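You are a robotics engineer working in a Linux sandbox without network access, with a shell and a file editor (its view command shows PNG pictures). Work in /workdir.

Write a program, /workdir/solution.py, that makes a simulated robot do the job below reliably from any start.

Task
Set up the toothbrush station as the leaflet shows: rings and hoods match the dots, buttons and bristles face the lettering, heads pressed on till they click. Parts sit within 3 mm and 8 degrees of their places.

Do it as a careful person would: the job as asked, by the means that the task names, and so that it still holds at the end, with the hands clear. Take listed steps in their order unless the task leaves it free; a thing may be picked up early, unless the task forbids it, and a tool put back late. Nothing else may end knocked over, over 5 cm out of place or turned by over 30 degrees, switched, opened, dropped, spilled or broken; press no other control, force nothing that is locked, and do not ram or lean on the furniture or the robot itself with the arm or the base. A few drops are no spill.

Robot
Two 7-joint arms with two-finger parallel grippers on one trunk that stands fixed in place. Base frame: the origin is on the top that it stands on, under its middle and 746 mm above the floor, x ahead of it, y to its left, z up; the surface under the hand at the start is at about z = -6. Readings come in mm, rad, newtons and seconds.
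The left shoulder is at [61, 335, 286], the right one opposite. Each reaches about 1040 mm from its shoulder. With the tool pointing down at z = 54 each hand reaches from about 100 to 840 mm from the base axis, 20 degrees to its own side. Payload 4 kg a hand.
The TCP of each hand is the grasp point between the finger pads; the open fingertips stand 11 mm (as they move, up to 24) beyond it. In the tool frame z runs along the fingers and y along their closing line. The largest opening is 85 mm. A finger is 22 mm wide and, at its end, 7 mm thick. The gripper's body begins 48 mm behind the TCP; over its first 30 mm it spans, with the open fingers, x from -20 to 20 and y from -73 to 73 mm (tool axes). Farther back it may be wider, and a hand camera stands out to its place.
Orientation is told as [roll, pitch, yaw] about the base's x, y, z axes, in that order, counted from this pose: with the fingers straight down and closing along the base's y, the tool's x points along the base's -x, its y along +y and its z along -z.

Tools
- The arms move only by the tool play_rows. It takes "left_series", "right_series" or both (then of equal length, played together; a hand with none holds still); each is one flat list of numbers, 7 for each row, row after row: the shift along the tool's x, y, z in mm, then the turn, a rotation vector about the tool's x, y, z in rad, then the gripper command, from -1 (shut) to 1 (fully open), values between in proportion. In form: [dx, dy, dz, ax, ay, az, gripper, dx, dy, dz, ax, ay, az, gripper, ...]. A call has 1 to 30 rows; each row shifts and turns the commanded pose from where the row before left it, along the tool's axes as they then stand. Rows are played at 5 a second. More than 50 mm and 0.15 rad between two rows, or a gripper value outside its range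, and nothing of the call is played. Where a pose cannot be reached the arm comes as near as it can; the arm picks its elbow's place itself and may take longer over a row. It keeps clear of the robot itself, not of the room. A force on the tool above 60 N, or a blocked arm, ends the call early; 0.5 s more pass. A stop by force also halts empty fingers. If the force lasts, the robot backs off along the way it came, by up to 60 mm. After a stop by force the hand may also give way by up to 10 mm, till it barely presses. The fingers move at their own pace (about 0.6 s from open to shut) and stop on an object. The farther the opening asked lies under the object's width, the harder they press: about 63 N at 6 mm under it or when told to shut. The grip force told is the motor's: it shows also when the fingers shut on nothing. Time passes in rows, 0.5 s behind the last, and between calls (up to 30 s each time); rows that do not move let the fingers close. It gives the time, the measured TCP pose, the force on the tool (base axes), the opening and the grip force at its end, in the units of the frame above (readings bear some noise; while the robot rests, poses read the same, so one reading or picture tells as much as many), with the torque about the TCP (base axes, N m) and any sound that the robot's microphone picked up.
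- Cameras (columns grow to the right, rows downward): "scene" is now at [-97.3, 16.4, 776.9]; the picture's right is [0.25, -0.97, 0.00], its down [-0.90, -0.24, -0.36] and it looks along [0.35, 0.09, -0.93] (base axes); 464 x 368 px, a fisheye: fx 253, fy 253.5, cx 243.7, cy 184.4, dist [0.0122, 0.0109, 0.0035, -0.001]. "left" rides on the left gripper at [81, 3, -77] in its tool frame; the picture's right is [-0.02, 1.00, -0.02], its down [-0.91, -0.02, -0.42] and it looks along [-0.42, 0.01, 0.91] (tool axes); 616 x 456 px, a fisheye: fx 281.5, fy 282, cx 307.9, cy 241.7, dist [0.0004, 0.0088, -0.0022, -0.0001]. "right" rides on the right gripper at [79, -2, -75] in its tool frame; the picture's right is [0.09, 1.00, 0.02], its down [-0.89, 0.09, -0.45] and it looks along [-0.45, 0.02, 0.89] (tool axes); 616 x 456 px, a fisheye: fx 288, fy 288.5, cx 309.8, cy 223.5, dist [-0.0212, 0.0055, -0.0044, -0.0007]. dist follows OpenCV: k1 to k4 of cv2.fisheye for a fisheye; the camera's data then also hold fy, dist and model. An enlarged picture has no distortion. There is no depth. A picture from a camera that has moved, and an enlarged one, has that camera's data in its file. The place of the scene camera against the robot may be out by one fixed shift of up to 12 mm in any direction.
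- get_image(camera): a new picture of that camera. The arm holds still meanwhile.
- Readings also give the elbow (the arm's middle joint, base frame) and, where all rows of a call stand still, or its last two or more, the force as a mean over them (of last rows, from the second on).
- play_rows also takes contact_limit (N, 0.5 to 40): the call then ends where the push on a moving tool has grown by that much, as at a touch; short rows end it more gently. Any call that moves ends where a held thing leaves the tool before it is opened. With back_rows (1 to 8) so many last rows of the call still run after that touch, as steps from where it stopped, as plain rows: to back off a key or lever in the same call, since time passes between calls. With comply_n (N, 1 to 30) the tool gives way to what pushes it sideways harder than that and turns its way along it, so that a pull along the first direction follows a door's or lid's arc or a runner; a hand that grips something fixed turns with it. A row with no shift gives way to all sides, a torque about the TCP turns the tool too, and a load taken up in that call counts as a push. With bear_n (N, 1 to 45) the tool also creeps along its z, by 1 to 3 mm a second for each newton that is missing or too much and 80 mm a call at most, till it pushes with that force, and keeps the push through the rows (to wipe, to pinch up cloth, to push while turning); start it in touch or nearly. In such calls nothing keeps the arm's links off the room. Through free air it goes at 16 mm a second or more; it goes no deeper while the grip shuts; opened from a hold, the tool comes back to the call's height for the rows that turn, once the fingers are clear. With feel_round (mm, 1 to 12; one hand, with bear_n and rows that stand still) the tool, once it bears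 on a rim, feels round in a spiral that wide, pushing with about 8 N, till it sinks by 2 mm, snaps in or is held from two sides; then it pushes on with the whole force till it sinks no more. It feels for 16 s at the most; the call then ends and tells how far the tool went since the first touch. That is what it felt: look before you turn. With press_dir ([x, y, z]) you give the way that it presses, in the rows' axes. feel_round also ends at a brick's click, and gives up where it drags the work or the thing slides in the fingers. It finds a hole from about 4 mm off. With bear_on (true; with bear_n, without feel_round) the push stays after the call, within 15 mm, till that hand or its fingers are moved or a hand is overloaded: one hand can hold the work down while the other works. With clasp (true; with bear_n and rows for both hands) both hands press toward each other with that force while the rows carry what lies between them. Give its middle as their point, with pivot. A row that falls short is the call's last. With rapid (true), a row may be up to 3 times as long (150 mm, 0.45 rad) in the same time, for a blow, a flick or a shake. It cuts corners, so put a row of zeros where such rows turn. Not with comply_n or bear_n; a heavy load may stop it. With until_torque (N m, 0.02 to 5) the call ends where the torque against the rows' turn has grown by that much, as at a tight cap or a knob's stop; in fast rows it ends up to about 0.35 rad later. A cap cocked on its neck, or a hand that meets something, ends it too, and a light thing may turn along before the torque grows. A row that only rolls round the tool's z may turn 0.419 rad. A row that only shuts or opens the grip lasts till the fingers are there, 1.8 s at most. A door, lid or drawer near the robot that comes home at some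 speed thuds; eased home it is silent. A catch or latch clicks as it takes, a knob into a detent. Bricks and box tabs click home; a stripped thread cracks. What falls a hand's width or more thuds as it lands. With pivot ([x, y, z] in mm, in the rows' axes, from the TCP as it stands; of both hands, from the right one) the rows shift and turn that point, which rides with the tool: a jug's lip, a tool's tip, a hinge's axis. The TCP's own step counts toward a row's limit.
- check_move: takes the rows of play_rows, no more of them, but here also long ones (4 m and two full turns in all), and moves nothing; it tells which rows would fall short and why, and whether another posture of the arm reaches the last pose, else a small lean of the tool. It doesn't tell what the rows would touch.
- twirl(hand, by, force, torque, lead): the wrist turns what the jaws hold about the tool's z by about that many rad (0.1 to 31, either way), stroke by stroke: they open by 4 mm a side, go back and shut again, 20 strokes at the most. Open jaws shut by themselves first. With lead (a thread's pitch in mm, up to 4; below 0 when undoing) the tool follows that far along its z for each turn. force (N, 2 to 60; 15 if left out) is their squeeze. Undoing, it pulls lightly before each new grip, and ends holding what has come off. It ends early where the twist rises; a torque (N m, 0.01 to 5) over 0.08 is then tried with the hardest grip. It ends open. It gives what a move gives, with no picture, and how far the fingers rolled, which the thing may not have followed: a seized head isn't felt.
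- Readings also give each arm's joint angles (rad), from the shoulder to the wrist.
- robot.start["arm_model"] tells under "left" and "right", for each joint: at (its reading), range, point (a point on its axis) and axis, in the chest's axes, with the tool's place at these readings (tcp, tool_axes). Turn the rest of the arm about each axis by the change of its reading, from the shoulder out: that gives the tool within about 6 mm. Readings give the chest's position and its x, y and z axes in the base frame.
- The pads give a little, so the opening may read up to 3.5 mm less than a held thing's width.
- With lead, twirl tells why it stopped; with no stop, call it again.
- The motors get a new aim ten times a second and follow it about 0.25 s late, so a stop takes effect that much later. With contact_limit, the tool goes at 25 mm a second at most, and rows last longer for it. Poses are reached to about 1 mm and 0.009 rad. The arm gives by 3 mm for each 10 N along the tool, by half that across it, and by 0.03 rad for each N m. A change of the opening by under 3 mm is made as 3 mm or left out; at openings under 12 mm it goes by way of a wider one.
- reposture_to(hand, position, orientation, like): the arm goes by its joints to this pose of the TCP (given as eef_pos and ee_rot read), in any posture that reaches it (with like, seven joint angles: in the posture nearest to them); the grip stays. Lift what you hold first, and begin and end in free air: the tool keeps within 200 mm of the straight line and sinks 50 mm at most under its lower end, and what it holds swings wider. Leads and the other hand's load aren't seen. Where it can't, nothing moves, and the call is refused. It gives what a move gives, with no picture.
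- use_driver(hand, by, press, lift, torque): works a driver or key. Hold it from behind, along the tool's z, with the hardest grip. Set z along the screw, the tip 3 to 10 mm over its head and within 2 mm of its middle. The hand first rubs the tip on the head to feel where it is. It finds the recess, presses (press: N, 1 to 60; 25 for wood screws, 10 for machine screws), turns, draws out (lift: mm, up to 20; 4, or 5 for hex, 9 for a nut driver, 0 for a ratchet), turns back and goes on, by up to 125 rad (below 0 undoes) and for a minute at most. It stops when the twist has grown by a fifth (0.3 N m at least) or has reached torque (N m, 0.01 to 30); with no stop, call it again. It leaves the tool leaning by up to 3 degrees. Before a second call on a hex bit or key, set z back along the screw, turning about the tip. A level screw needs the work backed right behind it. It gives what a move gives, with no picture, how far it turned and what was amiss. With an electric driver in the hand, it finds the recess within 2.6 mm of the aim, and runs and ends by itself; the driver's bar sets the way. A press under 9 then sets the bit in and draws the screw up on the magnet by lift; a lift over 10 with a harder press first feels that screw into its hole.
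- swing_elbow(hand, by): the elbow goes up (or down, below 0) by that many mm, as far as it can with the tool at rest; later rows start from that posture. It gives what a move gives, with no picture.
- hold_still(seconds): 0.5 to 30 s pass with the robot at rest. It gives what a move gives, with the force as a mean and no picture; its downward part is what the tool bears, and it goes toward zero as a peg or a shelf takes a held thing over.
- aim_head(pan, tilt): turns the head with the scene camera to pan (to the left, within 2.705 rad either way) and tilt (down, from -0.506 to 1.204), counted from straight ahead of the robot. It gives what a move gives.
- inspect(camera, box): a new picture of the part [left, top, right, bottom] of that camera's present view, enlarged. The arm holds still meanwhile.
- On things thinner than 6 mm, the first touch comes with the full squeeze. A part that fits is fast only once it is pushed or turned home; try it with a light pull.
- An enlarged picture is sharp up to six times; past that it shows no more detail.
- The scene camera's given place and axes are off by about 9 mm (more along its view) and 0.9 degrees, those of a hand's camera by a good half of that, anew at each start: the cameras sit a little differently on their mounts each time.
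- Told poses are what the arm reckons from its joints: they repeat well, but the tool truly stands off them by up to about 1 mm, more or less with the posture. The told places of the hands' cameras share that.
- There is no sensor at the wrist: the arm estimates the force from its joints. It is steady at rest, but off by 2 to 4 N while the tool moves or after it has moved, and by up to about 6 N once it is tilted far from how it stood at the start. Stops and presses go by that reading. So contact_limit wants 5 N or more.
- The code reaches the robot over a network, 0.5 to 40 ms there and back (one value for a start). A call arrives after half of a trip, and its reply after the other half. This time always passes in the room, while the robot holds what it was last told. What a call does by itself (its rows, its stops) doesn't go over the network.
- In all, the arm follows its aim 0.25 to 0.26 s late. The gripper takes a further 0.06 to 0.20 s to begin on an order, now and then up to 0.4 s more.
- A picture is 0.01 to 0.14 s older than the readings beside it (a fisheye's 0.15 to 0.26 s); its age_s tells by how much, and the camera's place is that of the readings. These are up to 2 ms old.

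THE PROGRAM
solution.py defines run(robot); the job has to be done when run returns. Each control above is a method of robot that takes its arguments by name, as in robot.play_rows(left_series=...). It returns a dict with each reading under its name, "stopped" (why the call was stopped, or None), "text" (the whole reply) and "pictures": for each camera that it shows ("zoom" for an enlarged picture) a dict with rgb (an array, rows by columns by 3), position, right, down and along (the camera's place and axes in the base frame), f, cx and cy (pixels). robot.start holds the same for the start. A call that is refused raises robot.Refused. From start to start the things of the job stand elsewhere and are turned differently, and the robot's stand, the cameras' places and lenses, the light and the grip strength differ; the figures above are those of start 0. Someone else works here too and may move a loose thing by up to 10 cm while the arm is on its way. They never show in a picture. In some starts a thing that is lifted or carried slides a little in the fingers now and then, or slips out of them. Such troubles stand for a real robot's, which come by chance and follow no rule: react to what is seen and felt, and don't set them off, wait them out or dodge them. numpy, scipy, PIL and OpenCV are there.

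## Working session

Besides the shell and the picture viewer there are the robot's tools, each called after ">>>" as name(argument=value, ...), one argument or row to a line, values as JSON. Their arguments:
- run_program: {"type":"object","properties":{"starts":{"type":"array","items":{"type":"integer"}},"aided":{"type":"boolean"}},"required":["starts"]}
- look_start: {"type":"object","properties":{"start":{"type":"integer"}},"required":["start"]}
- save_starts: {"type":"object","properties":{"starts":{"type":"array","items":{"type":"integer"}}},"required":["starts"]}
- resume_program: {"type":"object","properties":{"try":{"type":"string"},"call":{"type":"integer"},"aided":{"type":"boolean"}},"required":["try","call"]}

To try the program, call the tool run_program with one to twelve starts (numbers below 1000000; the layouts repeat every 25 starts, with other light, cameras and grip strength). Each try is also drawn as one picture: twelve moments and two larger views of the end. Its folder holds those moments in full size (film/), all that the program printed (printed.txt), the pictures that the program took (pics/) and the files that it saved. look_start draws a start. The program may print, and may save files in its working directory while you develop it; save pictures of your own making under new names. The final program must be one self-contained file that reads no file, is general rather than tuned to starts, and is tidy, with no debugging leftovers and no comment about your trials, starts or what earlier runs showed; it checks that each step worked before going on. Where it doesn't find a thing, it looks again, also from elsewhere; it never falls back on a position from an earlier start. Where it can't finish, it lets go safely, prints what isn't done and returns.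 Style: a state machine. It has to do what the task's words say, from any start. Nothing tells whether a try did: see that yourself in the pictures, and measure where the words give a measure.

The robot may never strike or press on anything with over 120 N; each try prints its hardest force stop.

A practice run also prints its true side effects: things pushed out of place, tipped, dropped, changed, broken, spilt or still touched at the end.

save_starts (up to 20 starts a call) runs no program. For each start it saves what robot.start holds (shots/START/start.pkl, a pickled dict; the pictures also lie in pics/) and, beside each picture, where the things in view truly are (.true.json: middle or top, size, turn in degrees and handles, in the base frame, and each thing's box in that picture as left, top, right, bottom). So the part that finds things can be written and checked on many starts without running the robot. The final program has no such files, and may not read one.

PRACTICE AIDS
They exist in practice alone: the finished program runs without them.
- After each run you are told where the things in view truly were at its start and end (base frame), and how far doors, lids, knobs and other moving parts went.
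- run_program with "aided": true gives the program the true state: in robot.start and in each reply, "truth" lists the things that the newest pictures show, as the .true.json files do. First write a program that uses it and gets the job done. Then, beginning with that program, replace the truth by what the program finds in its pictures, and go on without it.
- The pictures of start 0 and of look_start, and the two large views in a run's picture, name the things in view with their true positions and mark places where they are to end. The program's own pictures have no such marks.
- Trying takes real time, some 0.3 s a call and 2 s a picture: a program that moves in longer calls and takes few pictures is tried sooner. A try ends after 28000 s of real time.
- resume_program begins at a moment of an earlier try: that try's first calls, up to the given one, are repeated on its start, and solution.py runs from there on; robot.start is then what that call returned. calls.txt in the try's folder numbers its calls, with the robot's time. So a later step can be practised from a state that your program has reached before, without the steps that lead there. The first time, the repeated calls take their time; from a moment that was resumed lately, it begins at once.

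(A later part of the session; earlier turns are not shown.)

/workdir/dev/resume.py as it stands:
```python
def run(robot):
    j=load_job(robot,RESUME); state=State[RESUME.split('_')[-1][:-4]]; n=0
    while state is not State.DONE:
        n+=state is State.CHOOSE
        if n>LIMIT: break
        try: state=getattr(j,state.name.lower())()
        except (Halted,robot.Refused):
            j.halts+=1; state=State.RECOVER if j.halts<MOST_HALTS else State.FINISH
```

```bash
cd /workdir && ls && wc -l src/*.py && cat build.py && cat res.sh lg.sh calls.sh rep.sh
```

```text
build.py
calls.sh
dev
lg.sh
mont.py
pics
rep.sh
res.sh
runs
shots
solution.py
src
start0
   129 src/a_geometry.py
   165 src/b_shapes.py
   130 src/c_view.py
   113 src/d_station.py
   167 src/e_fit.py
   134 src/f_find.py
    56 src/g_hand.py
   193 src/h_arm.py
   231 src/i_plan.py
   175 src/j_scene.py
   562 src/k_job.py
  2055 total
import glob,sys
parts=[open(f).read().rstrip('\n') for f in sorted(glob.glob('/workdir/src/*.py'))+sys.argv[1:]]
open('/workdir/solution.py','w').write('\n\n\n'.join(parts)+'\n')
import runpy
assert callable(runpy.run_path('/workdir/solution.py')['run'])
#!/bin/bash
# res.sh RUN CALL [number of CHOOSE states to run]
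cd /workdir; f=$(ls runs/$1/job$(printf %04d $2)_*.pkl | head -1); echo "RESUME='${f#runs/}'; LIMIT=${3:-999}" > /tmp/r.py; cat /tmp/r.py
python build.py /tmp/r.py dev/resume.py dev/hook.py; rm -f log.txt
#!/bin/bash
# lg.sh RUN [width]: short log
grep -E '^( \*|==|!!|wall)|REFUSED' /workdir/runs/$1/log.txt | cut -c1-${2:-200}
#!/bin/bash
# calls.sh RUN FROM TO
awk -v a=$2 -v b=$3 '{ if (match($0,/#[0-9]+/)) n=substr($0,RSTART+1,RLENGTH-1)+0; if (n>=a && n<=b) print }' /workdir/runs/$1/log.txt | grep -v '^     err' | grep -v '^ =' | cut -c1-${4:-200}
#!/bin/bash
cd /workdir; for d in runs/$1*; do echo "## $d: $(tail -n 3 $d/printed.txt | cut -c1-200)"; grep -E '!!|^wall|REFUSED' $d/log.txt | cut -c1-${2:-220} | head -${3:-25}; done
```

```bash
cd /workdir && cat src/k_job.py
```

```text
# ---------------------------------------------------------------- the job

STEPS = (("timer", "tray"), ("beaker",), ("handle",), ("ring",), ("head",), ("hood",))
# How far a part goes into or over its host, how far short of that it is already caught by it,
# from how far above it is aimed, and how far under its width the fingers are told to shut.
Handling = collections.namedtuple("Handling", "entry slack hover squeeze")
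HANDLING = {"timer": Handling(22, 10, 20, 5), "tray": Handling(22, 10, 20, 5), "beaker": Handling(22, 10, 20, 5),
            "handle": Handling(22, 10, 65, 8), "ring": Handling(33, 7, 18, 4), "head": Handling(24, 19, 20, 11),
            "hood": Handling(25, 10, 20, 4)}
# Camera places over one half of the table (x, y, azimuth), and toward a spot (distance, azimuth, tilt).
LOOKOUTS = ((170, 460, QUARTER), (430, 410, 0.0), (410, 130, 0.0), (170, 110, -QUARTER))
CLOSE_LOOKS = ((330, -2.6, -0.1), (380, -QUARTER, 0.2), (290, -0.2, -0.42), (320, 1.2, -0.1))
SEARCH_LOOKS = ((400, -2.6, -0.1), (430, -QUARTER, 0.1), (380, -0.2, -0.42), (400, 1.2, -0.1))
FRONT_LOOKS = ((320, -2.6, 0.2), (320, -3.5, 0.2))
ALL_ROUND = tuple((330, azimuth, 0.15) for azimuth in np.arange(-3, 5) * np.pi / 4)
TILES = corners((70, 320, 570), (-510, -255, 0, 255, 510), [20])
MOST_TRIES = 10
MOST_SHIFTS = 4
MOST_MISSES = 6
MOST_SURVEYS = 6
MOST_HALTS = 40

State = enum.Enum("State", "PREPARE SURVEY CALIBRATE FIND CHOOSE EXAMINE APPROACH GRASP TWIST LIFT CARRY AIM "
                           "INSERT PRESS RELEASE VERIFY INSPECT SEARCH RECOVER FINISH DONE")


class Seat:
    """A part's place, at an offset from its host: the station, or the part in the seat below."""

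    def __init__(self, kind, offset, colour=None, below=None, after=None):
        self.kind = kind
        self.offset = np.array(offset, float)
        self.position = self.offset + (below.position if below else 0)
        self.colour = colour
        self.below = below
        self.after = after or below
        self.part = None
        self.inspected = False
        self.tries = 0

    def __str__(self):
        return f"{self.colour} {self.kind}" if self.colour else self.kind

    @property
    def ready(self):
        return self.part is None and self.tries < MOST_TRIES and (self.after is None or self.after.part is not None)

    @property
    def covered(self):
        """The part that lies between the fingers as this seat's part is put over it."""
        return self.below.part if self.kind == "hood" else None

    def takes(self, part):
        return (part.kind, part.colour) == (self.kind, self.colour)

    def stack(self):
        """The seats under this one, and this one."""
        return (self.after.stack() if self.after else []) + [self]

    def goal(self, station):
        on_part = self.below and self.below.part
        return standing(on_part.point(self.offset) if on_part else station.point(self.position), yaw_of(station.pose))

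    def holds(self, part, station):
        """Whether a part sits well in this seat. A handle is at first held to half of what the task allows."""
        goal = self.goal(station)
        askew = wrap(yaw_of(part.pose) - yaw_of(goal), 2 * np.pi / SYMMETRY[self.kind]) * (SYMMETRY[self.kind] <= 2)
        angle = 0.07 if self.kind == "handle" and not self.inspected else 0.12
        return norm(part.middle - part.at(goal).middle) < 2.9 and max(abs(askew), lean_of(part.pose)) < angle

    def bed(self, station):
        """A part that sits well stands upright at its seat's height, more exactly than a picture tells."""
        self.part.pose = standing((*self.part.point((0, 0, self.part.shape.middle[2]))[:2], self.goal(station)[2, 3]),
                                  yaw_of(self.part.pose))


def seats_for(colours):
    """All seats in the leaflet's order, for the dots' colours from left to right."""
    wells = [Seat(kind, (*at, WELL_FLOOR)) for kind, at, _ in WELLS]
    handles = [seat for seat in wells if seat.kind == "handle"]
    rings = [Seat("ring", (0, 0, 128), colours[COLUMNS.index(seat.offset[0])], seat) for seat in handles]
    heads = [Seat("head", (0, 0, 137.3), None, ring.below, ring) for ring in rings]
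    hoods = [Seat("hood", (0, -4.25, 52.3), ring.colour, head) for ring, head in zip(rings, heads)]
    return wells + rings + heads + hoods


class Job:
    """The state machine. Each state is the method of its name, which returns the next state."""

    def __init__(self, robot):
        self.robot = robot
        self.arms = [Arm(robot, name) for name in ("left", "right")]
        self.arm = self.arms[0]  # the arm at work; the other one is parked
        self.scene = None
        self.seats = []
        self.move = None         # the planned Move of a part
        self.seat = None         # the seat that it goes to; None if it is only set down
        self.held = None         # its pose in the tool's frame while it is gripped
        self.origin = None       # its pose when it was lifted
        self.goal = None         # the pose at which it is to be let go
        self.lost = []           # parts that are no longer where they were
        self.vacated = []        # the places where parts have been missed
        self.examined = set()    # the handles of which it is known how they are turned
        self.views = []          # those of the latest survey
        self.shifts = collections.Counter()  # how often each part has been moved other than to its seat
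        self.surveys = 0
        self.halts = 0
        self.misses = 0

    def run(self):
        state = State.PREPARE
        while state is not State.DONE:
            try:
                state = getattr(self, state.name.lower())()
            except (Halted, self.robot.Refused):
                self.halts += 1
                state = State.RECOVER if self.halts < MOST_HALTS else State.FINISH

    # -------- getting about

    def other(self, arm):
        return self.arms[arm is self.arms[0]]

    def parking(self, arm):
        middle = self.scene.station.middle[1] if self.scene else 0.0
        return hand_pose((260, np.clip(middle + arm.side * 400, -500, 420), 350), 0)

    def nearer(self, spot):
        return self.arms[int(spot[1] < self.scene.station.middle[1])]

    def park(self, arm):
        if apart(arm.aim, self.parking(arm), 5, 0.1):
            arm.move(arm.arc(arm.aim)[0])
            arm.swing(self.parking(arm))

    def engage(self, arm):
        self.park(self.other(arm))
        self.arm = arm

    def travel(self, goal, *load):
        """Brings the tool over all things to above a goal; higher while some part is unaccounted for."""
        body = hand_skin(round(max(self.arm.opening, self.arm.asked)))[::3]
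        body = np.vstack([body, *(apply(self.held, part.shape.points) for part in load)])
        prisms = self.scene.prisms(*load)[len(self.scene.robot):]
        self.arm.follow(route(self.arm, goal, body, prisms, 185 if self.missing() else 100))

    def look_round(self, spot, radius, looks):
        """Views of a spot from those of several sides that the hand can get to."""
        arm, views = self.arm, []
        prisms = self.obstacles(arm) if self.scene else []
        for distance, azimuth, tilt in looks:
            straight = arm.viewpoint(spot, distance, arm.side * azimuth, tilt)
            lens = (straight @ arm.mount)[:3, 3]
            for pose in (standing(lens, aside) @ shift(-lens) @ straight for aside in (0, 0.6, -0.6, 1.2, -1.2)):
                if strain(arm, pose) < np.inf and not crowding(apply(pose, hand_skin(round(FULL_OPENING))), prisms):
                    arm.move(arm.arc(pose)[0])
                    arm.asked = FULL_OPENING
                    arm.follow([*arm.arc(pose), pose])
                    views.append(arm.look(ball(spot, radius)))
                    break
        return views

    # -------- keeping track of the parts

    def loose(self):
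        return [part for part in self.scene.parts if all(seat.part is not part for seat in self.seats)]

    def unexamined(self):
        return [part for part in self.loose() if part.kind == "handle" and part not in self.examined]

    def missing(self):
        """How many parts of each (kind, colour) are still to be found."""
        return (collections.Counter((seat.kind, seat.colour) for seat in self.seats)
                - collections.Counter((part.kind, part.colour) for part in self.scene.parts))

    def find_missing(self, views, area, fallen):
        for (kind, colour), count in sorted(self.missing().items(), key=lambda item: -SHAPES[item[0][0]].radius):
            sides = (-Z, *SIDES[kind]) if fallen or kind == "hood" else (-Z,)
            for part in self.scene.find_parts(kind, colour, count, views, area, sides):
                if kind == "handle" and lean_of(part.pose) < 0.1 and not self.scene.rack_of(part):
                    self.scene.find_rack(part, views)

    def lose(self, part):
        self.scene.parts.remove(part)
        self.lost.append(part)
        self.vacated.append(part.middle)
        return State.SEARCH

    def holding(self):
        return self.arm.opening > max(self.arm.asked + 1, self.move.width - 5)

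    @property
    def place(self):
        """The tool's pose that brings the held part to its goal."""
        return self.goal @ inverse(self.held)

    # -------- planning

    def obstacles(self, arm, *but):
        return self.scene.prisms(*but) + [Prism(outline(800, 100, at=self.parking(self.other(arm))[:2, 3]))]

    def plan(self, part, goals, *but, **options):
        return plan_move(part, goals, {arm: self.obstacles(arm, part, *but) for arm in self.arms}, **options)

    def candidates(self, seat):
        """The loose parts for a seat. One that is nearly there already is the only one."""
        parts = [part for part in self.loose() if seat.takes(part)]
        return [part for part in parts if not apart(part.pose, seat.goal(self.scene.station), 25, np.pi)] or parts

    def plan_twist(self, seat):
        """A Move that frees a handle in the rack. The others still weigh the rack down then."""
        for part in self.candidates(seat):
            rack = self.scene.rack_of(part)
            if rack and untwist(part, rack) and self.shifts[part] < MOST_SHIFTS:
                yield self.plan(part, [spun(part, untwist(part, rack)).pose])

    def plan_seating(self, seat):
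        """The best Move of a part straight into a seat."""
        moves = [self.plan(part, [seat.goal(self.scene.station)], seat.covered) for part in self.candidates(seat)]
        yield from sorted(filter(None, moves), key=lambda move: move.cost)

    def plan_detour(self, seat):
        """A Move of a part to a free spot, from where it can be brought on to a seat."""
        for part in self.candidates(seat):
            if self.shifts[part] < MOST_SHIFTS:
                stops = self.scene.free_poses(part, (-Z, *SIDES[part.kind]) if lean_of(part.pose) > 0.3 else (-Z,))
                yield self.plan(part, [seat.goal(self.scene.station)], seat.covered, stops=stops)

    def plan_clearing(self, seat):
        """A Move that takes a neighbour out of the way of a part for a seat."""
        for part in self.candidates(seat):
            for other in sorted(self.loose(), key=lambda other: norm(other.middle - part.middle))[1:]:
                if norm(other.middle - part.middle) < part.shape.radius + 70 and self.shifts[other] < MOST_SHIFTS:
                    yield self.plan(other, self.scene.free_poses(other, [-other.pose[2, :3]]), seating=False)

    # -------- states

    def prepare(self):
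        for arm in self.arms:
            arm.move(at_height(arm.aim, max(arm.aim[2, 3], 310)),
                     shift((320, arm.shoulder[1], 350) - arm.aim[:3, 3]) @ arm.aim)
        self.robot.aim_head(pan=0.0, tilt=1.05)
        self.park(self.arm)
        return State.SURVEY

    def survey(self):
        """Both hands look over the table, each time from somewhat different places."""
        swerve = 0.15 * ((self.surveys + 1) // 2) * (-1) ** self.surveys
        self.surveys += 1
        self.views = []
        for arm in self.arms:
            self.engage(arm)
            self.park(arm)
            arm.asked = FULL_OPENING
            for x, y, azimuth in LOOKOUTS:
                spot = np.array([x, arm.side * y, 0.0])
                pose = arm.viewpoint(spot, 440, arm.side * azimuth + swerve, -0.42)
                arm.move(*arm.arc(pose), pose, settle=2)
                self.views.append(arm.look(ball(spot, 400)))
                self.views += [arm.look(tile + corners((-150, 150), (-150, 150), [0])) for tile in TILES if arm.faces(tile)]
        return State.FIND if self.scene else State.CALIBRATE

    def calibrate(self):
        """Finds the station. Its dots, seen from all round, show how the hands' cameras sit."""
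        again = State.SURVEY if self.surveys < MOST_SURVEYS else State.FINISH
        options = list(filter(None, (find_station(view, STATION_TOP - 5) for view in self.views)))
        if not options:
            return again
        station = max(options, key=lambda one: sum(not apart(one.pose, other.pose, 20, 0.1) for other in options))
        for arm in self.arms[::-1]:
            self.engage(arm)
            self.views += self.look_round(station.point(DOTS.mean(0)), 115, CLOSE_LOOKS)
        for reach in (20, 5):
            sightings = read_dots(self.views, station, reach)
            if len({(view.camera, index) for view, index, *_ in sightings}) < len(self.arms) * len(DOTS):
                return again
            station, misfit = fit_cameras(sightings, station)
        if misfit > 2:
            return again
        balance(self.views, station)
        self.scene = Scene(station, [arm.shoulder for arm in self.arms])
        self.seats = seats_for(dot_colours(sightings))
        return State.FIND

    def find(self):
        """Finds the props and the parts in the survey's views."""
        self.park(self.arm)
        self.scene.find_leaflet(self.views)
        self.scene.find_board(self.views)
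        for fallen in (False, True):
            self.find_missing(self.views, TABLE, fallen)
        self.views = []
        return State.CHOOSE

    def choose(self):
        """Plans the next move of the first step that isn't done. Each step is inspected before the next."""
        for kinds in STEPS:
            seats = [seat for seat in self.seats if seat.kind in kinds]
            ready = [seat for seat in seats if seat.ready]
            if ready and "handle" in kinds and self.unexamined():
                return State.EXAMINE
            planners = self.plan_twist, self.plan_seating, self.plan_detour, self.plan_clearing
            for planner, seat in itertools.product(planners, ready):
                self.move = next(filter(None, planner(seat)), None)
                if self.move:
                    self.seat = None if apart(self.move.goal, seat.goal(self.scene.station), 1, 4) else seat
                    seat.tries += planner != self.plan_twist
                    self.shifts[self.move.part] += self.seat is None
                    return State.APPROACH
            if any(seat.part and not seat.inspected for seat in seats):
                return State.INSPECT
            if any(self.missing()[seat.kind, seat.colour] for seat in ready) and self.surveys < MOST_SURVEYS:
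                return State.SURVEY
        return State.FINISH

    def examine(self):
        """Looks at loose handles from all round to see how they and their rack are turned."""
        first = self.unexamined()[0]
        parts = [part for part in self.unexamined() if norm(part.middle - first.middle) < 200]
        self.examined.update(parts)
        spot = np.mean([part.middle for part in parts], 0)
        self.engage(self.nearer(spot))
        views = self.look_round(spot, max(norm(part.middle - spot) for part in parts) + 80, ALL_ROUND)
        for part in parts if views else ():
            part.pose = oriented(part, views, self.scene.blockers(part)).pose
        if views and self.scene.rack_of(first):
            self.scene.find_rack(first, views)
        return State.CHOOSE

    def approach(self):
        """Comes down over the part, looking twice whether it and its neighbours are still there."""
        arm, part = self.move.arm, self.move.part
        self.engage(arm)
        arm.asked = self.move.opening
        planned = self.move.pick
        self.travel(planned)
        views = [arm.look(ball(part.middle, 120))]
        for other in self.loose():
            doubted = any(norm(other.middle - spot) < 12 for spot in self.vacated)
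            if norm(other.middle - part.middle) < 180 and not doubted and self.scene.gone(other, views[0]):
                return self.lose(other)
        self.scene.track(part, views, ON_SUPPORT)
        if apart(planned, self.move.pick, 9, 0.25):
            return State.CHOOSE
        arm.move(shift(Z * self.move.clearance) @ self.move.pick, speed=100, settle=2)
        views.append(arm.look(ball(part.middle, part.shape.radius + 12)))
        if part.kind == "hood":
            part.pose = oriented(part, views, self.scene.blockers(part)).pose
        if not self.scene.track(part, views, NEARBY):
            return self.lose(part)
        return State.CHOOSE if apart(planned, self.move.pick, 9, 0.25) else State.GRASP

    def grasp(self):
        """Shuts the fingers on the part; their opening has to be its width then."""
        arm, part, pick = self.arm, self.move.part, self.move.pick
        above = shift(Z * self.move.clearance) @ pick
        arm.move(above, speed=50)
        arm.feel(pick)
        if (arm.pose - pick)[2, 3] < 3:
            arm.grip(self.move.width - HANDLING[part.kind].squeeze)
            if self.holding() and arm.opening < self.move.width + 2:
                self.held = centred(inverse(arm.pose) @ part.pose @ self.move.spin, self.move.grasp)
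                self.goal, self.origin = self.move.goal, arm.pose @ self.held
                self.misses = arm.clicks = 0
                if self.scene.rack_of(part.at(self.goal)):
                    return State.TWIST
                return State.LIFT if apart(self.origin, self.goal, 20, 0.3) else State.INSERT
            arm.grip(self.move.opening)
        arm.failed.append(pick)
        arm.move(above, speed=60)
        return self.lose(part)

    def twist(self):
        """Turns a handle in its socket, rocking it and pressing it down so that the rack stays."""
        arm, part = self.arm, self.move.part
        rack = self.scene.props["rack"]
        angle = wrap(yaw_of(self.goal) - yaw_of(self.origin))
        stages = int(abs(angle) / 0.27) + 1
        for _ in range(stages):
            arm.bear(33)
            rock(arm, part.point((0, 0, -2)), rack.pose[:3, 0], 3, twist=angle / stages)
        arm.ease()
        return State.RELEASE

    def lift(self):
        """Raises the part. A handle is drawn by stages; if the rack comes along, it is put back and worked loose."""
        arm, part, start = self.arm, self.move.part, self.arm.aim
        rack = self.scene.rack_of(part)
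        if not rack:
            arm.move(shift(Z * 30) @ start, speed=40)
            return State.CARRY if self.holding() else State.RECOVER
        if self.misses:
            rock(arm, part.point((0, 0, 9)), rack.pose[:3, 0], 12, rise=20, swivel=0.12)
        for rise in (24, 34) if self.misses else (12, 30):
            arm.move(shift(Z * rise) @ start, speed=30, settle=1)
            part.pose = arm.pose @ self.held
            if not self.holding():
                return State.RECOVER
            if self.scene.rack_rose(arm.look(rack.points()), part, rise):
                arm.feel(start)
                part.pose = self.origin
                return self.miss(State.LIFT, 3)
        self.misses = 0
        return State.CARRY

    def carry(self):
        self.travel(self.place, self.move.part)
        return State.AIM if self.holding() else State.RECOVER

    def aim(self):
        """Hovers over the goal and sees how the part hangs in the fingers and where its host stands."""
        arm, part, seat = self.arm, self.move.part, self.seat
        handling = HANDLING[part.kind]
        arm.move(shift(Z * (handling.entry * part.scale + handling.hover)) @ self.place, speed=100, settle=2)
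        part.pose = arm.pose @ self.held
        view = arm.look(np.vstack([ball(part.middle, part.shape.radius + 5), ball(self.goal[:3, 3] + Z * 10, 38)]))
        slid = [part.at(shift(Z * -drop) @ arm.pose @ turn(Y * angle) @ self.held)
                for drop in (0, 3, 6, 10, 14) for angle in (0, -0.07, 0.07, -0.16, 0.16)]
        blockers = self.scene.blockers(part)
        seen = best_fit(slid, [view], IN_HAND, blockers, arm.pose)
        if agreement(seen, [view], blockers)[0] > 0.6:
            part.pose, self.held = seen.pose, inverse(arm.pose) @ seen.pose
        if seat:
            host, play = (seat.below.part, HOST_PLAY) if seat.below else (self.scene.station, STATION_PLAY)
            host = fit(host, [view], play, self.scene.blockers(host), shift(host.point(seat.offset)))
            self.goal = standing(host.point(seat.offset), yaw_of(self.goal))
        unsure = unit(arm.pose[:3, 0] * (1, 1, 0))
        self.goal = shift(unsure * 1.5 * (self.misses // 2) * (-1) ** self.misses) @ self.goal
        return State.INSERT

    def insert(self):
        """Lowers the part till it is borne. It has to have gone all the way by then."""
        arm, part = self.arm, self.move.part
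        arm.move(at_height(self.place, max(arm.aim[2, 3], self.place[2, 3] + 4)), speed=25, turn_speed=0.2)
        borne = arm.feel(shift(Z * -9) @ self.place)
        short = (arm.pose - self.place)[2, 3]
        if not self.holding() or not self.seat:
            return State.RELEASE
        if borne and short < HANDLING[part.kind].slack:
            return State.PRESS if part.kind == "head" else State.RELEASE
        return self.miss(State.AIM, 2 - borne) if apart(self.origin, self.goal, 20, 0.3) else State.RELEASE

    def miss(self, again, weight=1):
        """Counts a failed go. After too many, the part is set down: on a free spot, or where it came from."""
        self.misses += weight
        if self.misses < MOST_MISSES:
            return again
        arm, part = self.arm, self.move.part
        arm.failed.append(arm.pose)
        stuck = again is State.LIFT or not self.seat
        if self.seat and self.seat.after:
            self.seat.after.inspected = False
        self.seat, self.goal, self.misses = None, arm.pose @ self.held if stuck else self.origin, 0
        if stuck:
            return State.INSERT
        grasp, prisms, least = Grasp(0, inverse(self.held), self.move.width, False), self.obstacles(arm, part), np.inf
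        for pose in self.scene.free_poses(part, [-Z]):
            hold = best_hold(arm, part.at(pose), grasp, prisms)
            if hold.cost < least:
                least, self.goal = hold.cost, pose @ hold.spin
        return State.CARRY

    def press(self):
        """Pushes the head on, harder and harder, till it clicks."""
        arm = self.arm
        with contextlib.suppress(Halted):
            for _ in range(22):
                if arm.force[2] > (12 if arm.clicks else 49):
                    break
                arm.move(shift(Z * -2) @ arm.aim, speed=12)
        arm.ease()
        return State.RELEASE

    def release(self):
        arm, part = self.arm, self.move.part
        arm.grip(self.move.width + 8)
        top = max(part.at(pose).top for pose in (arm.pose @ self.held, self.goal))
        part.pose, self.held = self.goal, None
        if self.seat:
            self.seat.part, self.seat.inspected = part, False
        self.examined.discard(part)
        arm.move(shift(Z * (top + 12 - lowest_point(arm.pose, arm.asked))) @ arm.aim, speed=80, settle=2)
        return State.CHOOSE if self.scene.rack_of(part) else State.VERIFY

    def verify(self):
        """Sees whether the part stayed where it was let go."""
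        part = self.move.part
        there = self.scene.track(part, [self.arm.look(ball(part.middle, part.shape.radius + 18))], NEARBY)
        if self.seat:
            return State.CHOOSE if there and self.seat.holds(part, self.scene.station) else State.INSPECT
        return State.CHOOSE if there else self.lose(part)

    def inspect(self):
        """Looks at newly seated parts, and those under them, from the front. One that sits badly counts as loose."""
        station = self.scene.station
        stacks = [seat.stack() for seat in self.seats if seat.part and not seat.inspected]
        seats = [seat for seat in self.seats if seat.part and any(seat in stack for stack in stacks)]
        points = np.vstack([seat.part.points() for seat in seats] + [station.point(DOTS)])
        spot = (points.min(0) + points.max(0)) / 2
        views = []
        for arm in (self.arm, self.other(self.arm)):
            if len(views) < 2:
                self.engage(arm)
                views += self.look_round(spot, norm(points - spot).max() + 10, FRONT_LOOKS)
        views = [aligned(view, station, STATION_PLAY, self.scene.blockers(station)) for view in views]
        for seat in seats:
            part, blockers = seat.part, self.scene.blockers(seat.part)
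            rises = np.linspace(0, HANDLING[part.kind].entry, 6)
            seen = best_fit([part.at(shift(Z * rise) @ part.pose) for rise in rises], views, IN_SEAT, blockers)
            if part.kind == "handle" and not (seat.holds(seen, station) and shade(seen, views, blockers) > 0.2):
                seen = fit(oriented(seen, views, blockers), views, IN_SEAT, blockers)
            part.pose = seen.pose
            if views and agreement(part, views, blockers)[0] < 0.5:
                seat.part = None
                self.lose(part)
            elif seat.holds(part, station):
                seat.bed(station)
            elif seat.tries < MOST_TRIES:
                seat.part = None
            seat.inspected = True
        return State.SEARCH if self.lost else State.CHOOSE

    def search(self):
        """Looks round where parts were last seen, and over the whole table if that doesn't do."""
        while self.lost:
            spot = self.lost.pop().middle * (1, 1, 0)
            self.engage(self.nearer(spot))
            self.find_missing(self.look_round(spot, 170, SEARCH_LOOKS), area_round(spot[None], 170), True)
        return State.SURVEY if self.missing() and self.surveys < MOST_SURVEYS else State.CHOOSE

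    def recover(self):
        """Goes on after a move that was cut short or a part that left the fingers."""
        arm = self.arm
        if not self.scene:
            return State.SURVEY if self.surveys < MOST_SURVEYS else State.FINISH
        if self.held is None:
            if self.move:
                arm.failed.append(self.move.pick)
            return State.SEARCH if self.lost else State.CHOOSE
        arm.grip(arm.asked)
        if self.holding():
            return self.miss(State.CARRY, 3)
        if norm((arm.pose - self.place)[:2, 3]) < 8:
            return State.RELEASE
        self.move.part.pose, self.held = arm.pose @ self.held, None
        arm.grip(self.move.opening)
        return self.lose(self.move.part)

    def finish(self):
        """Sets down what is still held, takes the hands away and tells what isn't done."""
        with contextlib.suppress(Halted, self.robot.Refused):
            if self.held is not None:
                self.arm.feel(at_height(self.arm.aim, self.scene.table))
                self.arm.grip(self.move.opening)
            self.park(self.arm)
        undone = [str(seat) for seat in self.seats if seat.part is None] if self.scene else ["any part (no station seen)"]
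        print("Not in place: " + ", ".join(undone) if undone else "The toothbrush station is set up.")
        return State.DONE


def run(robot):
    Job(robot).run()
```

```bash
cd /workdir && cat src/a_geometry.py src/b_shapes.py src/c_view.py
```

```text
"""Sets up the toothbrush station: timer and tray, beakers, handles, rings, heads, hoods.

Lengths are in mm, angles in rad, poses are 4x4 matrices in the base frame. A part's own frame
has its origin in the middle of its foot, z up and its front (button, bristles) toward -y.
"""
import collections
import contextlib
import copy
import enum
import functools
import itertools

import cv2
import numpy as np
from scipy.optimize import least_squares
from scipy.spatial import ConvexHull
from scipy.spatial.transform import Rotation

# ---------------------------------------------------------------- geometry

X, Y, Z = np.eye(3)
QUARTER = np.pi / 2


def turn(vector):
    """The pose that turns by a rotation vector."""
    pose = np.eye(4)
    pose[:3, :3] = cv2.Rodrigues(np.array(vector, float))[0]
    return pose


def shift(vector):
    pose = np.eye(4)
    pose[:3, 3] = vector
    return pose


def standing(position, yaw=0.0):
    return shift(position) @ turn(Z * yaw)


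def at_height(pose, z):
    return shift(Z * (z - pose[2, 3])) @ pose


def inverse(pose):
    back = np.eye(4)
    back[:3, :3] = pose[:3, :3].T
    back[:3, 3] = -pose[:3, 3] @ pose[:3, :3]
    return back


def apply(pose, points):
    return np.asarray(points, float) @ pose[:3, :3].T + pose[:3, 3]


def rotvec(pose):
    return Rotation.from_matrix(pose[:3, :3]).as_rotvec()


def apart(first, second, distance, angle):
    """Whether two poses differ by more than that."""
    return norm((first - second)[:3, 3]) > distance or norm(rotvec(inverse(first) @ second)) > angle


def heading(vector):
    return float(np.arctan2(vector[1], vector[0]))


def yaw_of(pose):
    return heading(pose[:, 0])


def lean_of(pose):
    return float(np.arccos(np.clip(pose[2, 2], -1, 1)))


def wrap(angle, period=2 * np.pi):
    return (angle + period / 2) % period - period / 2


def norm(vectors):
    return np.linalg.norm(vectors, axis=-1)


def unit(vectors):
    return vectors / np.maximum(norm(vectors), 1e-9)[..., None]


def outline(z, half_x, half_y=None, corner=None, at=(0.0, 0.0), steps=7):
    """Points round a level rounded rectangle; round a circle if only half_x is given."""
    if half_y is None:
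        half_y = corner = half_x
    points = []
    for quarter, (sx, sy) in enumerate(((1, 1), (-1, 1), (-1, -1), (1, -1))):
        for angle in (quarter + np.linspace(0, 1, steps + 1)) * np.pi / 2:
            points.append((at[0] + sx * (half_x - corner) + corner * np.cos(angle),
                           at[1] + sy * (half_y - corner) + corner * np.sin(angle), z))
    points = np.array(points)
    return points[norm(points - np.roll(points, 1, 0)) > 1e-6]


def corners(xs, ys, zs):
    return np.array(list(itertools.product(xs, ys, zs)), float)


def ball(centre, radius):
    """Points all round a centre."""
    return centre + radius * unit(corners((-1, 0, 1), (-1, 0, 1), (-1, 0, 1)))


def grid(xs, ys, z):
    """Points of a level plane, indexed [y, x]."""
    gx, gy = np.meshgrid(xs, ys)
    return np.stack([gx, gy, np.full(gx.shape, float(z))], -1)


def peaks(score, radius, floor, most):
    """Indices of the highest local maxima of a map, the best first."""
    score = score.astype(np.float32)
    size = 2 * radius + 1
    top = (score >= cv2.dilate(score, np.ones((size, size), np.uint8))) & (score > floor)
    found = []
    for index in np.argwhere(top)[np.argsort(-score[top])]:
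        if all(np.abs(index - other).max() > radius for other in found):
            found.append(index)
            if len(found) == most:
                break
    return [tuple(index) for index in found]
# ---------------------------------------------------------------- the parts' shapes


class Solid:
    """A convex body of one paint."""

    def __init__(self, paint, *points, planes=None):
        self.paint = paint
        self.points = np.vstack(points)
        self.planes = np.unique(ConvexHull(self.points).equations.round(5), axis=0) if planes is None else planes

    def moved(self, pose):
        return Solid(self.paint, apply(pose, self.points), planes=self.planes @ inverse(pose))

    def scaled(self, scale):
        planes = self.planes / np.r_[np.ones(3) * scale, 1]
        return Solid(self.paint, self.points * scale, planes=planes / norm(planes[:, :3])[:, None])

    def skin(self, spacing):
        """Points all over the surface."""
        patches = [self.points]
        for triangle in self.points[ConvexHull(self.points).simplices]:
            count = int(2 * norm(triangle - np.roll(triangle, 1, 0)).max() / spacing) + 1
            weights = [(i, j, count - i - j) for i in range(count + 1) for j in range(count + 1 - i)]
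            patches.append(np.array(weights) @ triangle / count)
        points = np.vstack(patches)
        return points[np.unique((points // spacing).astype(int), axis=0, return_index=True)[1]]

    def holds(self, points, margin=0.0):
        return (points @ self.planes[:, :3].T + self.planes[:, 3] < margin).all(-1)

    def hides(self, points, eye, margin=0.0):
        """Which points are out of the eye's sight behind this body, grown by margin."""
        height = points @ self.planes[:, :3].T + self.planes[:, 3] - margin
        rise = (eye - points) @ self.planes[:, :3].T
        rise[np.abs(rise) < 1e-9] = 1e-9
        crossing = -height / rise
        enter = np.where(rise < 0, crossing, 0.0).max(-1)
        leave = np.where(rise > 0, crossing, 1.0).min(-1)
        return np.maximum(enter, 0.0) < np.minimum(leave, 1.0)


class Shape:
    """Solids, and marks: closed curves on the surface, each with the direction that it faces."""

    def __init__(self, solids, marks=()):
        self.solids = solids
        self.marks = marks
        self.points = np.vstack([solid.points for solid in solids])
        self.middle = (self.points.min(0) + self.points.max(0)) / 2
        self.radius = norm(self.points - self.middle).max()

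    def scaled(self, scale):
        return Shape([solid.scaled(scale) for solid in self.solids],
                     [(curve * scale, facing) for curve, facing in self.marks])


def lathe(paint, *profile):
    """A round solid through (z, radius) sections."""
    return Solid(paint, *(outline(z, radius) for z, radius in profile))


def loft(paint, *sections):
    """A solid through (z, half x, half y, corner radius) sections."""
    return Solid(paint, *(outline(*section, steps=4) for section in sections))


def squircle(z, half_x, half_y):
    """Points round a level section of a handle."""
    circle = outline(0, 1, steps=9)
    return circle / np.linalg.norm(circle, 3, axis=1)[:, None] * (half_x, half_y, 0) + Z * z


def on_front(y, z, *size):
    """A mark on a face that looks toward -y."""
    return outline(y, *size, at=(0, z))[:, [0, 2, 1]], -Y


STATION_TOP = 34.0
WELL_FLOOR = 12.0
COLUMNS = (-75.0, -25.0, 25.0, 75.0)
SOCKET_Y = 28.0
DOTS = np.array([(x, -2.0, STATION_TOP + 0.4) for x in COLUMNS])
DOT_RADIUS = 7.5
WELLS = ([("timer", (72, -37), (14.1,)), ("tray", (-30, -37), (57, 18, 10))]
         + [("beaker", (x, 0), (26.5,)) for x in (135, -135)]
         + [("handle", (x, SOCKET_Y), (15.1, 16.6, 9.1)) for x in COLUMNS[::-1]])
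SYMMETRY = {"timer": 24, "beaker": 24, "ring": 24, "tray": 2, "hood": 2, "rack": 2, "board": 2,
            "handle": 1, "head": 1, "station": 1, "leaflet": 1}
RACK_SOCKETS = np.array([(x, 0.0, 6.0) for x in (-84, -28, 28, 84)])

SHAPES = {
    "timer": Shape([lathe("pink", (0, 11), (1, 12), (13, 12), (13.7, 11.3)),
                    lathe("pink", (58.3, 11.3), (59, 12), (71, 12), (72, 11)),
                    lathe("pink", (13.7, 8), (24, 8), (36, 1)), lathe("pink", (36, 1), (48, 8), (58.3, 8))],
                   [(outline(72, 11), Z)]),
    "tray": Shape([loft("black", (34, 53, 13.8, 6.4), (34.1, 53, 13.8, 6.4)),
                   loft("steel", (0, 53, 14.5, 7), (34, 55, 15.8, 8.3))]),
    "beaker": Shape([lathe("cream", (0, 21.7), (2, 23.2), (78, 27.1))], [(outline(78, 25.1), Z)]),
    "handle": Shape([Solid("white", squircle(0, 11.5, 13), squircle(2, 13.2, 14.6), squircle(104, 13.2, 14.6),
                           squircle(128, 10.4, 11.6)),
                     lathe("collar", (128, 7), (136, 7), (137, 6)),
                     lathe("steel", (137, 2), (160, 2), (161, 1))],
                    [on_front(-14.6, 64.5, 6, 32.3, 0.2), on_front(-15.4, 86.6, 4.7)]),
    "ring": Shape([lathe("own", (0, 10), (0.8, 10.7), (8.8, 10.7))], [(outline(8.8, 7.4), Z), (outline(0, 8), -Z)]),
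    "head": Shape([lathe("white", (0, 8.4), (4, 8.4), (14, 6.5)),
                   lathe("white", (14, 6.5), (31, 5.4), (52, 3), (56, 2.8)),
                   loft("white", (55, 4.8, 2.2, 1.3), (56, 5.7, 3.1, 2.3), (76.3, 5.7, 3.1, 2.3), (77.3, 4.8, 2.2, 1.3)),
                   Solid("white", corners((-4.8, 4.8), (-12.4, -2.6), (57, 75.7)))]),
    "hood": Shape([loft("own", (0, 9.3, 10.9, 3.6), (27.2, 9.2, 10.8, 3.7), (29, 7.4, 9.1, 2))],
                  [(outline(0, 7, 8.8, 1.5), -Z)]),
    "station": Shape([loft("grey", (0, 170, 62, 3), (STATION_TOP, 170, 62, 3))],
                     [(outline(z, DOT_RADIUS, at=(x, y)), Z) for x, y, z in DOTS]
                     + [(outline(STATION_TOP, *size, at=at), Z) for _, at, size in WELLS]),
    "rack": Shape([loft("wood", (0, 112, 30, 1), (24.5, 112, 30, 1))],
                  [(outline(24.5, 15.7, 17.2, 5, at=at), Z) for at in RACK_SOCKETS]),
    "board": Shape([loft("wood", (0, 110, 75, 1), (10, 110, 75, 1))]),
    "leaflet": Shape([Solid("white", corners((-210, 210), (0, 4), [4]), corners((-210, 210), (149, 153), [261])),
                      Solid("white", corners((-210, 210), (0, 186), (0, 4)))]),
}


class Thing:
    """A part or a piece of the surroundings, where it is believed to be."""

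    def __init__(self, kind, scale, pose, colour=None):
        self.kind = kind
        self.scale = scale
        self.pose = pose
        self.colour = colour
        self.shape = SHAPES[kind].scaled(scale)
        self.paint = colour or self.shape.solids[0].paint

    def __str__(self):
        return f"{self.colour} {self.kind}" if self.colour else self.kind

    def at(self, pose):
        """The same thing at another pose."""
        twin = copy.copy(self)
        twin.pose = pose
        return twin

    def grown(self, share):
        return Thing(self.kind, self.scale * (1 + share), self.pose, self.colour) if share else self

    @property
    def middle(self):
        return apply(self.pose, self.shape.middle)

    @property
    def bottom(self):
        return self.points()[:, 2].min()

    @property
    def top(self):
        return self.points()[:, 2].max()

    def point(self, nominal):
        return apply(self.pose, np.asarray(nominal, float) * self.scale)

    def points(self):
        return apply(self.pose, self.shape.points)

    def solids(self):
        return [solid.moved(self.pose) for solid in self.shape.solids]
# ---------------------------------------------------------------- pictures

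# Vivid paints: hue and its spread in degrees, least saturation.
HUES = {"red": (351, 22, 0.5), "yellow": (285, 13, 0.7), "green": (218, 33, 0.33), "blue": (126, 27, 0.38),
        "pink": (26, 17, 0.28), "wood": (310, 16, 0.33)}
# Pale paints: redness, blueness and their spread, range of brightness.
GREYS = {"white": (0.07, -0.06, 0.11, -1.0, 2.0), "cream": (0.11, -0.27, 0.17, -1.7, 2.0),
         "black": (0.05, -0.02, 0.17, -9.0, -0.8)}


def sample(image, pixels):
    """Interpolates an image at pixels[..., (column, row)]; zero outside of it."""
    flat = np.asarray(pixels, np.float32).reshape(-1, 2)
    count = len(flat)
    padded = np.zeros((count // 1024 + 1, 1024, 2), np.float32)
    padded.reshape(-1, 2)[:count] = np.clip(flat, -9, 9999)
    values = cv2.remap(image, padded, None, cv2.INTER_LINEAR).astype(np.float32)
    return values.reshape(-1, *image.shape[2:])[:count].reshape(np.shape(pixels)[:-1] + image.shape[2:])


def tone_of(rgb):
    """Logarithmic colour: redness and blueness against green, and brightness."""
    level = np.log(np.asarray(rgb, np.float32) + 6)
    return np.stack([level[..., 0] - level[..., 1], level[..., 2] - level[..., 1], level.mean(-1)], -1)


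def ramp(value, zero, one):
    return np.clip((value - zero) / (one - zero), 0, 1)


def likenesses(tone):
    """For each paint, how much tones look like it. They are counted from the tone of the station's top."""
    red, blue, light = cv2.split(tone)
    saturation, angle = cv2.cartToPolar(red, blue, angleInDegrees=True)
    for paint, (hue, spread, vivid) in HUES.items():
        off = 180 - np.abs(np.abs(angle - hue) - 180)
        yield paint, ramp(off, spread + 5, spread - 5) * ramp(saturation, 0.75 * vivid, 1.25 * vivid)
    for paint, (redness, blueness, spread, too_dark, too_light) in GREYS.items():
        yield paint, (ramp(cv2.magnitude(red - redness, blue - blueness), spread + 0.03, spread - 0.03)
                      * ramp(light, too_dark - 0.15, too_dark + 0.15) * ramp(light, too_light + 0.15, too_light - 0.15))


class Camera:
    """What is known of one camera: its lens, the errors of its mount and of its arm, its colour cast."""

    def __init__(self, name, picture):
        self.name = name
        self.focal = np.array([picture["f"], picture["fy"]])
        self.centre = np.array([picture["cx"], picture["cy"]])
        self.distortion = np.array(picture["dist"])
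        self.size = np.array(picture["rgb"].shape[1::-1])
        self.correction = np.eye(4)
        self.bias = np.zeros(3)
        self.white = np.zeros(3, np.float32)

    def project(self, points):
        """The fisheye picture's pixels for points that are given in the camera's frame."""
        radial = np.maximum(norm(points[:, :2]), 1e-9)
        angle = np.minimum(np.arctan2(radial, points[:, 2]), 1.3)
        bent = angle * (1 + (angle[:, None] ** np.array([2, 4, 6, 8])) @ self.distortion)
        return points[:, :2] * (bent / radial)[:, None] * self.focal + self.centre

    def box(self, points):
        """The square of the fisheye picture round such points."""
        pixels = self.project(points)
        half = np.clip(np.ptp(pixels, axis=0).max() / 2, 30, self.size[1] / 2 - 20)
        middle = np.clip((pixels.min(0) + pixels.max(0)) / 2, half, self.size - half)
        return [float(v) for v in (*(middle - half), *(middle + half))]


def told_pose(picture):
    pose = shift(picture["position"])
    axes = np.array([picture["right"], picture["down"], picture["along"]]).T
    pose[:3, :3] = Rotation.from_matrix(axes).as_matrix()
    return pose


class View:
    """An enlarged (pinhole) picture. screens are the solids of the robot that stand in it."""

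    def __init__(self, camera, picture, screens=()):
        self.camera = camera
        self.told = told_pose(picture)
        self.focal = picture["f"]
        self.centre = np.array([picture["cx"], picture["cy"]])
        self.rgb = cv2.GaussianBlur(picture["rgb"], (0, 0), 0.8)
        self.size = np.array(self.rgb.shape[1::-1])
        self.screens = list(screens)
        self.settle()

    def settle(self):
        """Takes over what is now known of the camera."""
        self.put(shift(self.camera.bias) @ self.told @ self.camera.correction)
        self.layers = {}

    def put(self, pose):
        lens = np.array([[self.focal, 0, self.centre[0]], [0, self.focal, self.centre[1]], [0, 0, 1]])
        self.pose, self.eye, self.matrix = pose, pose[:3, 3], lens @ inverse(pose)[:3]

    def moved(self, change):
        twin = copy.copy(self)
        twin.put(change @ self.pose)
        twin.screens = [solid.moved(change) for solid in self.screens]
        return twin

    def layer(self, paint):
        """How much each pixel looks like a paint, from 0 to 255; "clear" is 255 where no screen stands."""
        if not self.layers:
            clear = self.layers["clear"] = np.full(self.rgb.shape[:2], 255, np.uint8)
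            for solid in self.screens:
                cv2.fillConvexPoly(clear, cv2.convexHull(self.project(solid.points).astype(np.int32)), 0)
            for name, share in likenesses(tone_of(self.rgb) - self.camera.white):
                self.layers[name] = (share * clear).astype(np.uint8)
        return self.layers[paint]

    def share(self, paint, pixels):
        return sample(self.layer(paint), pixels) / 255

    def project(self, points):
        image = points @ self.matrix[:, :3].T + self.matrix[:, 3]
        return image[..., :2] / np.maximum(image[..., 2:], 1.0)

    def contains(self, pixels, margin=2):
        return ((pixels >= margin) & (pixels < self.size - 1 - margin)).all(-1)

    def shows(self, points):
        return self.share("clear", self.project(points)) > 0.5

    def pixels_per_mm(self, points):
        return self.focal / np.maximum(points @ self.matrix[2, :3] + self.matrix[2, 3], 1.0)
```

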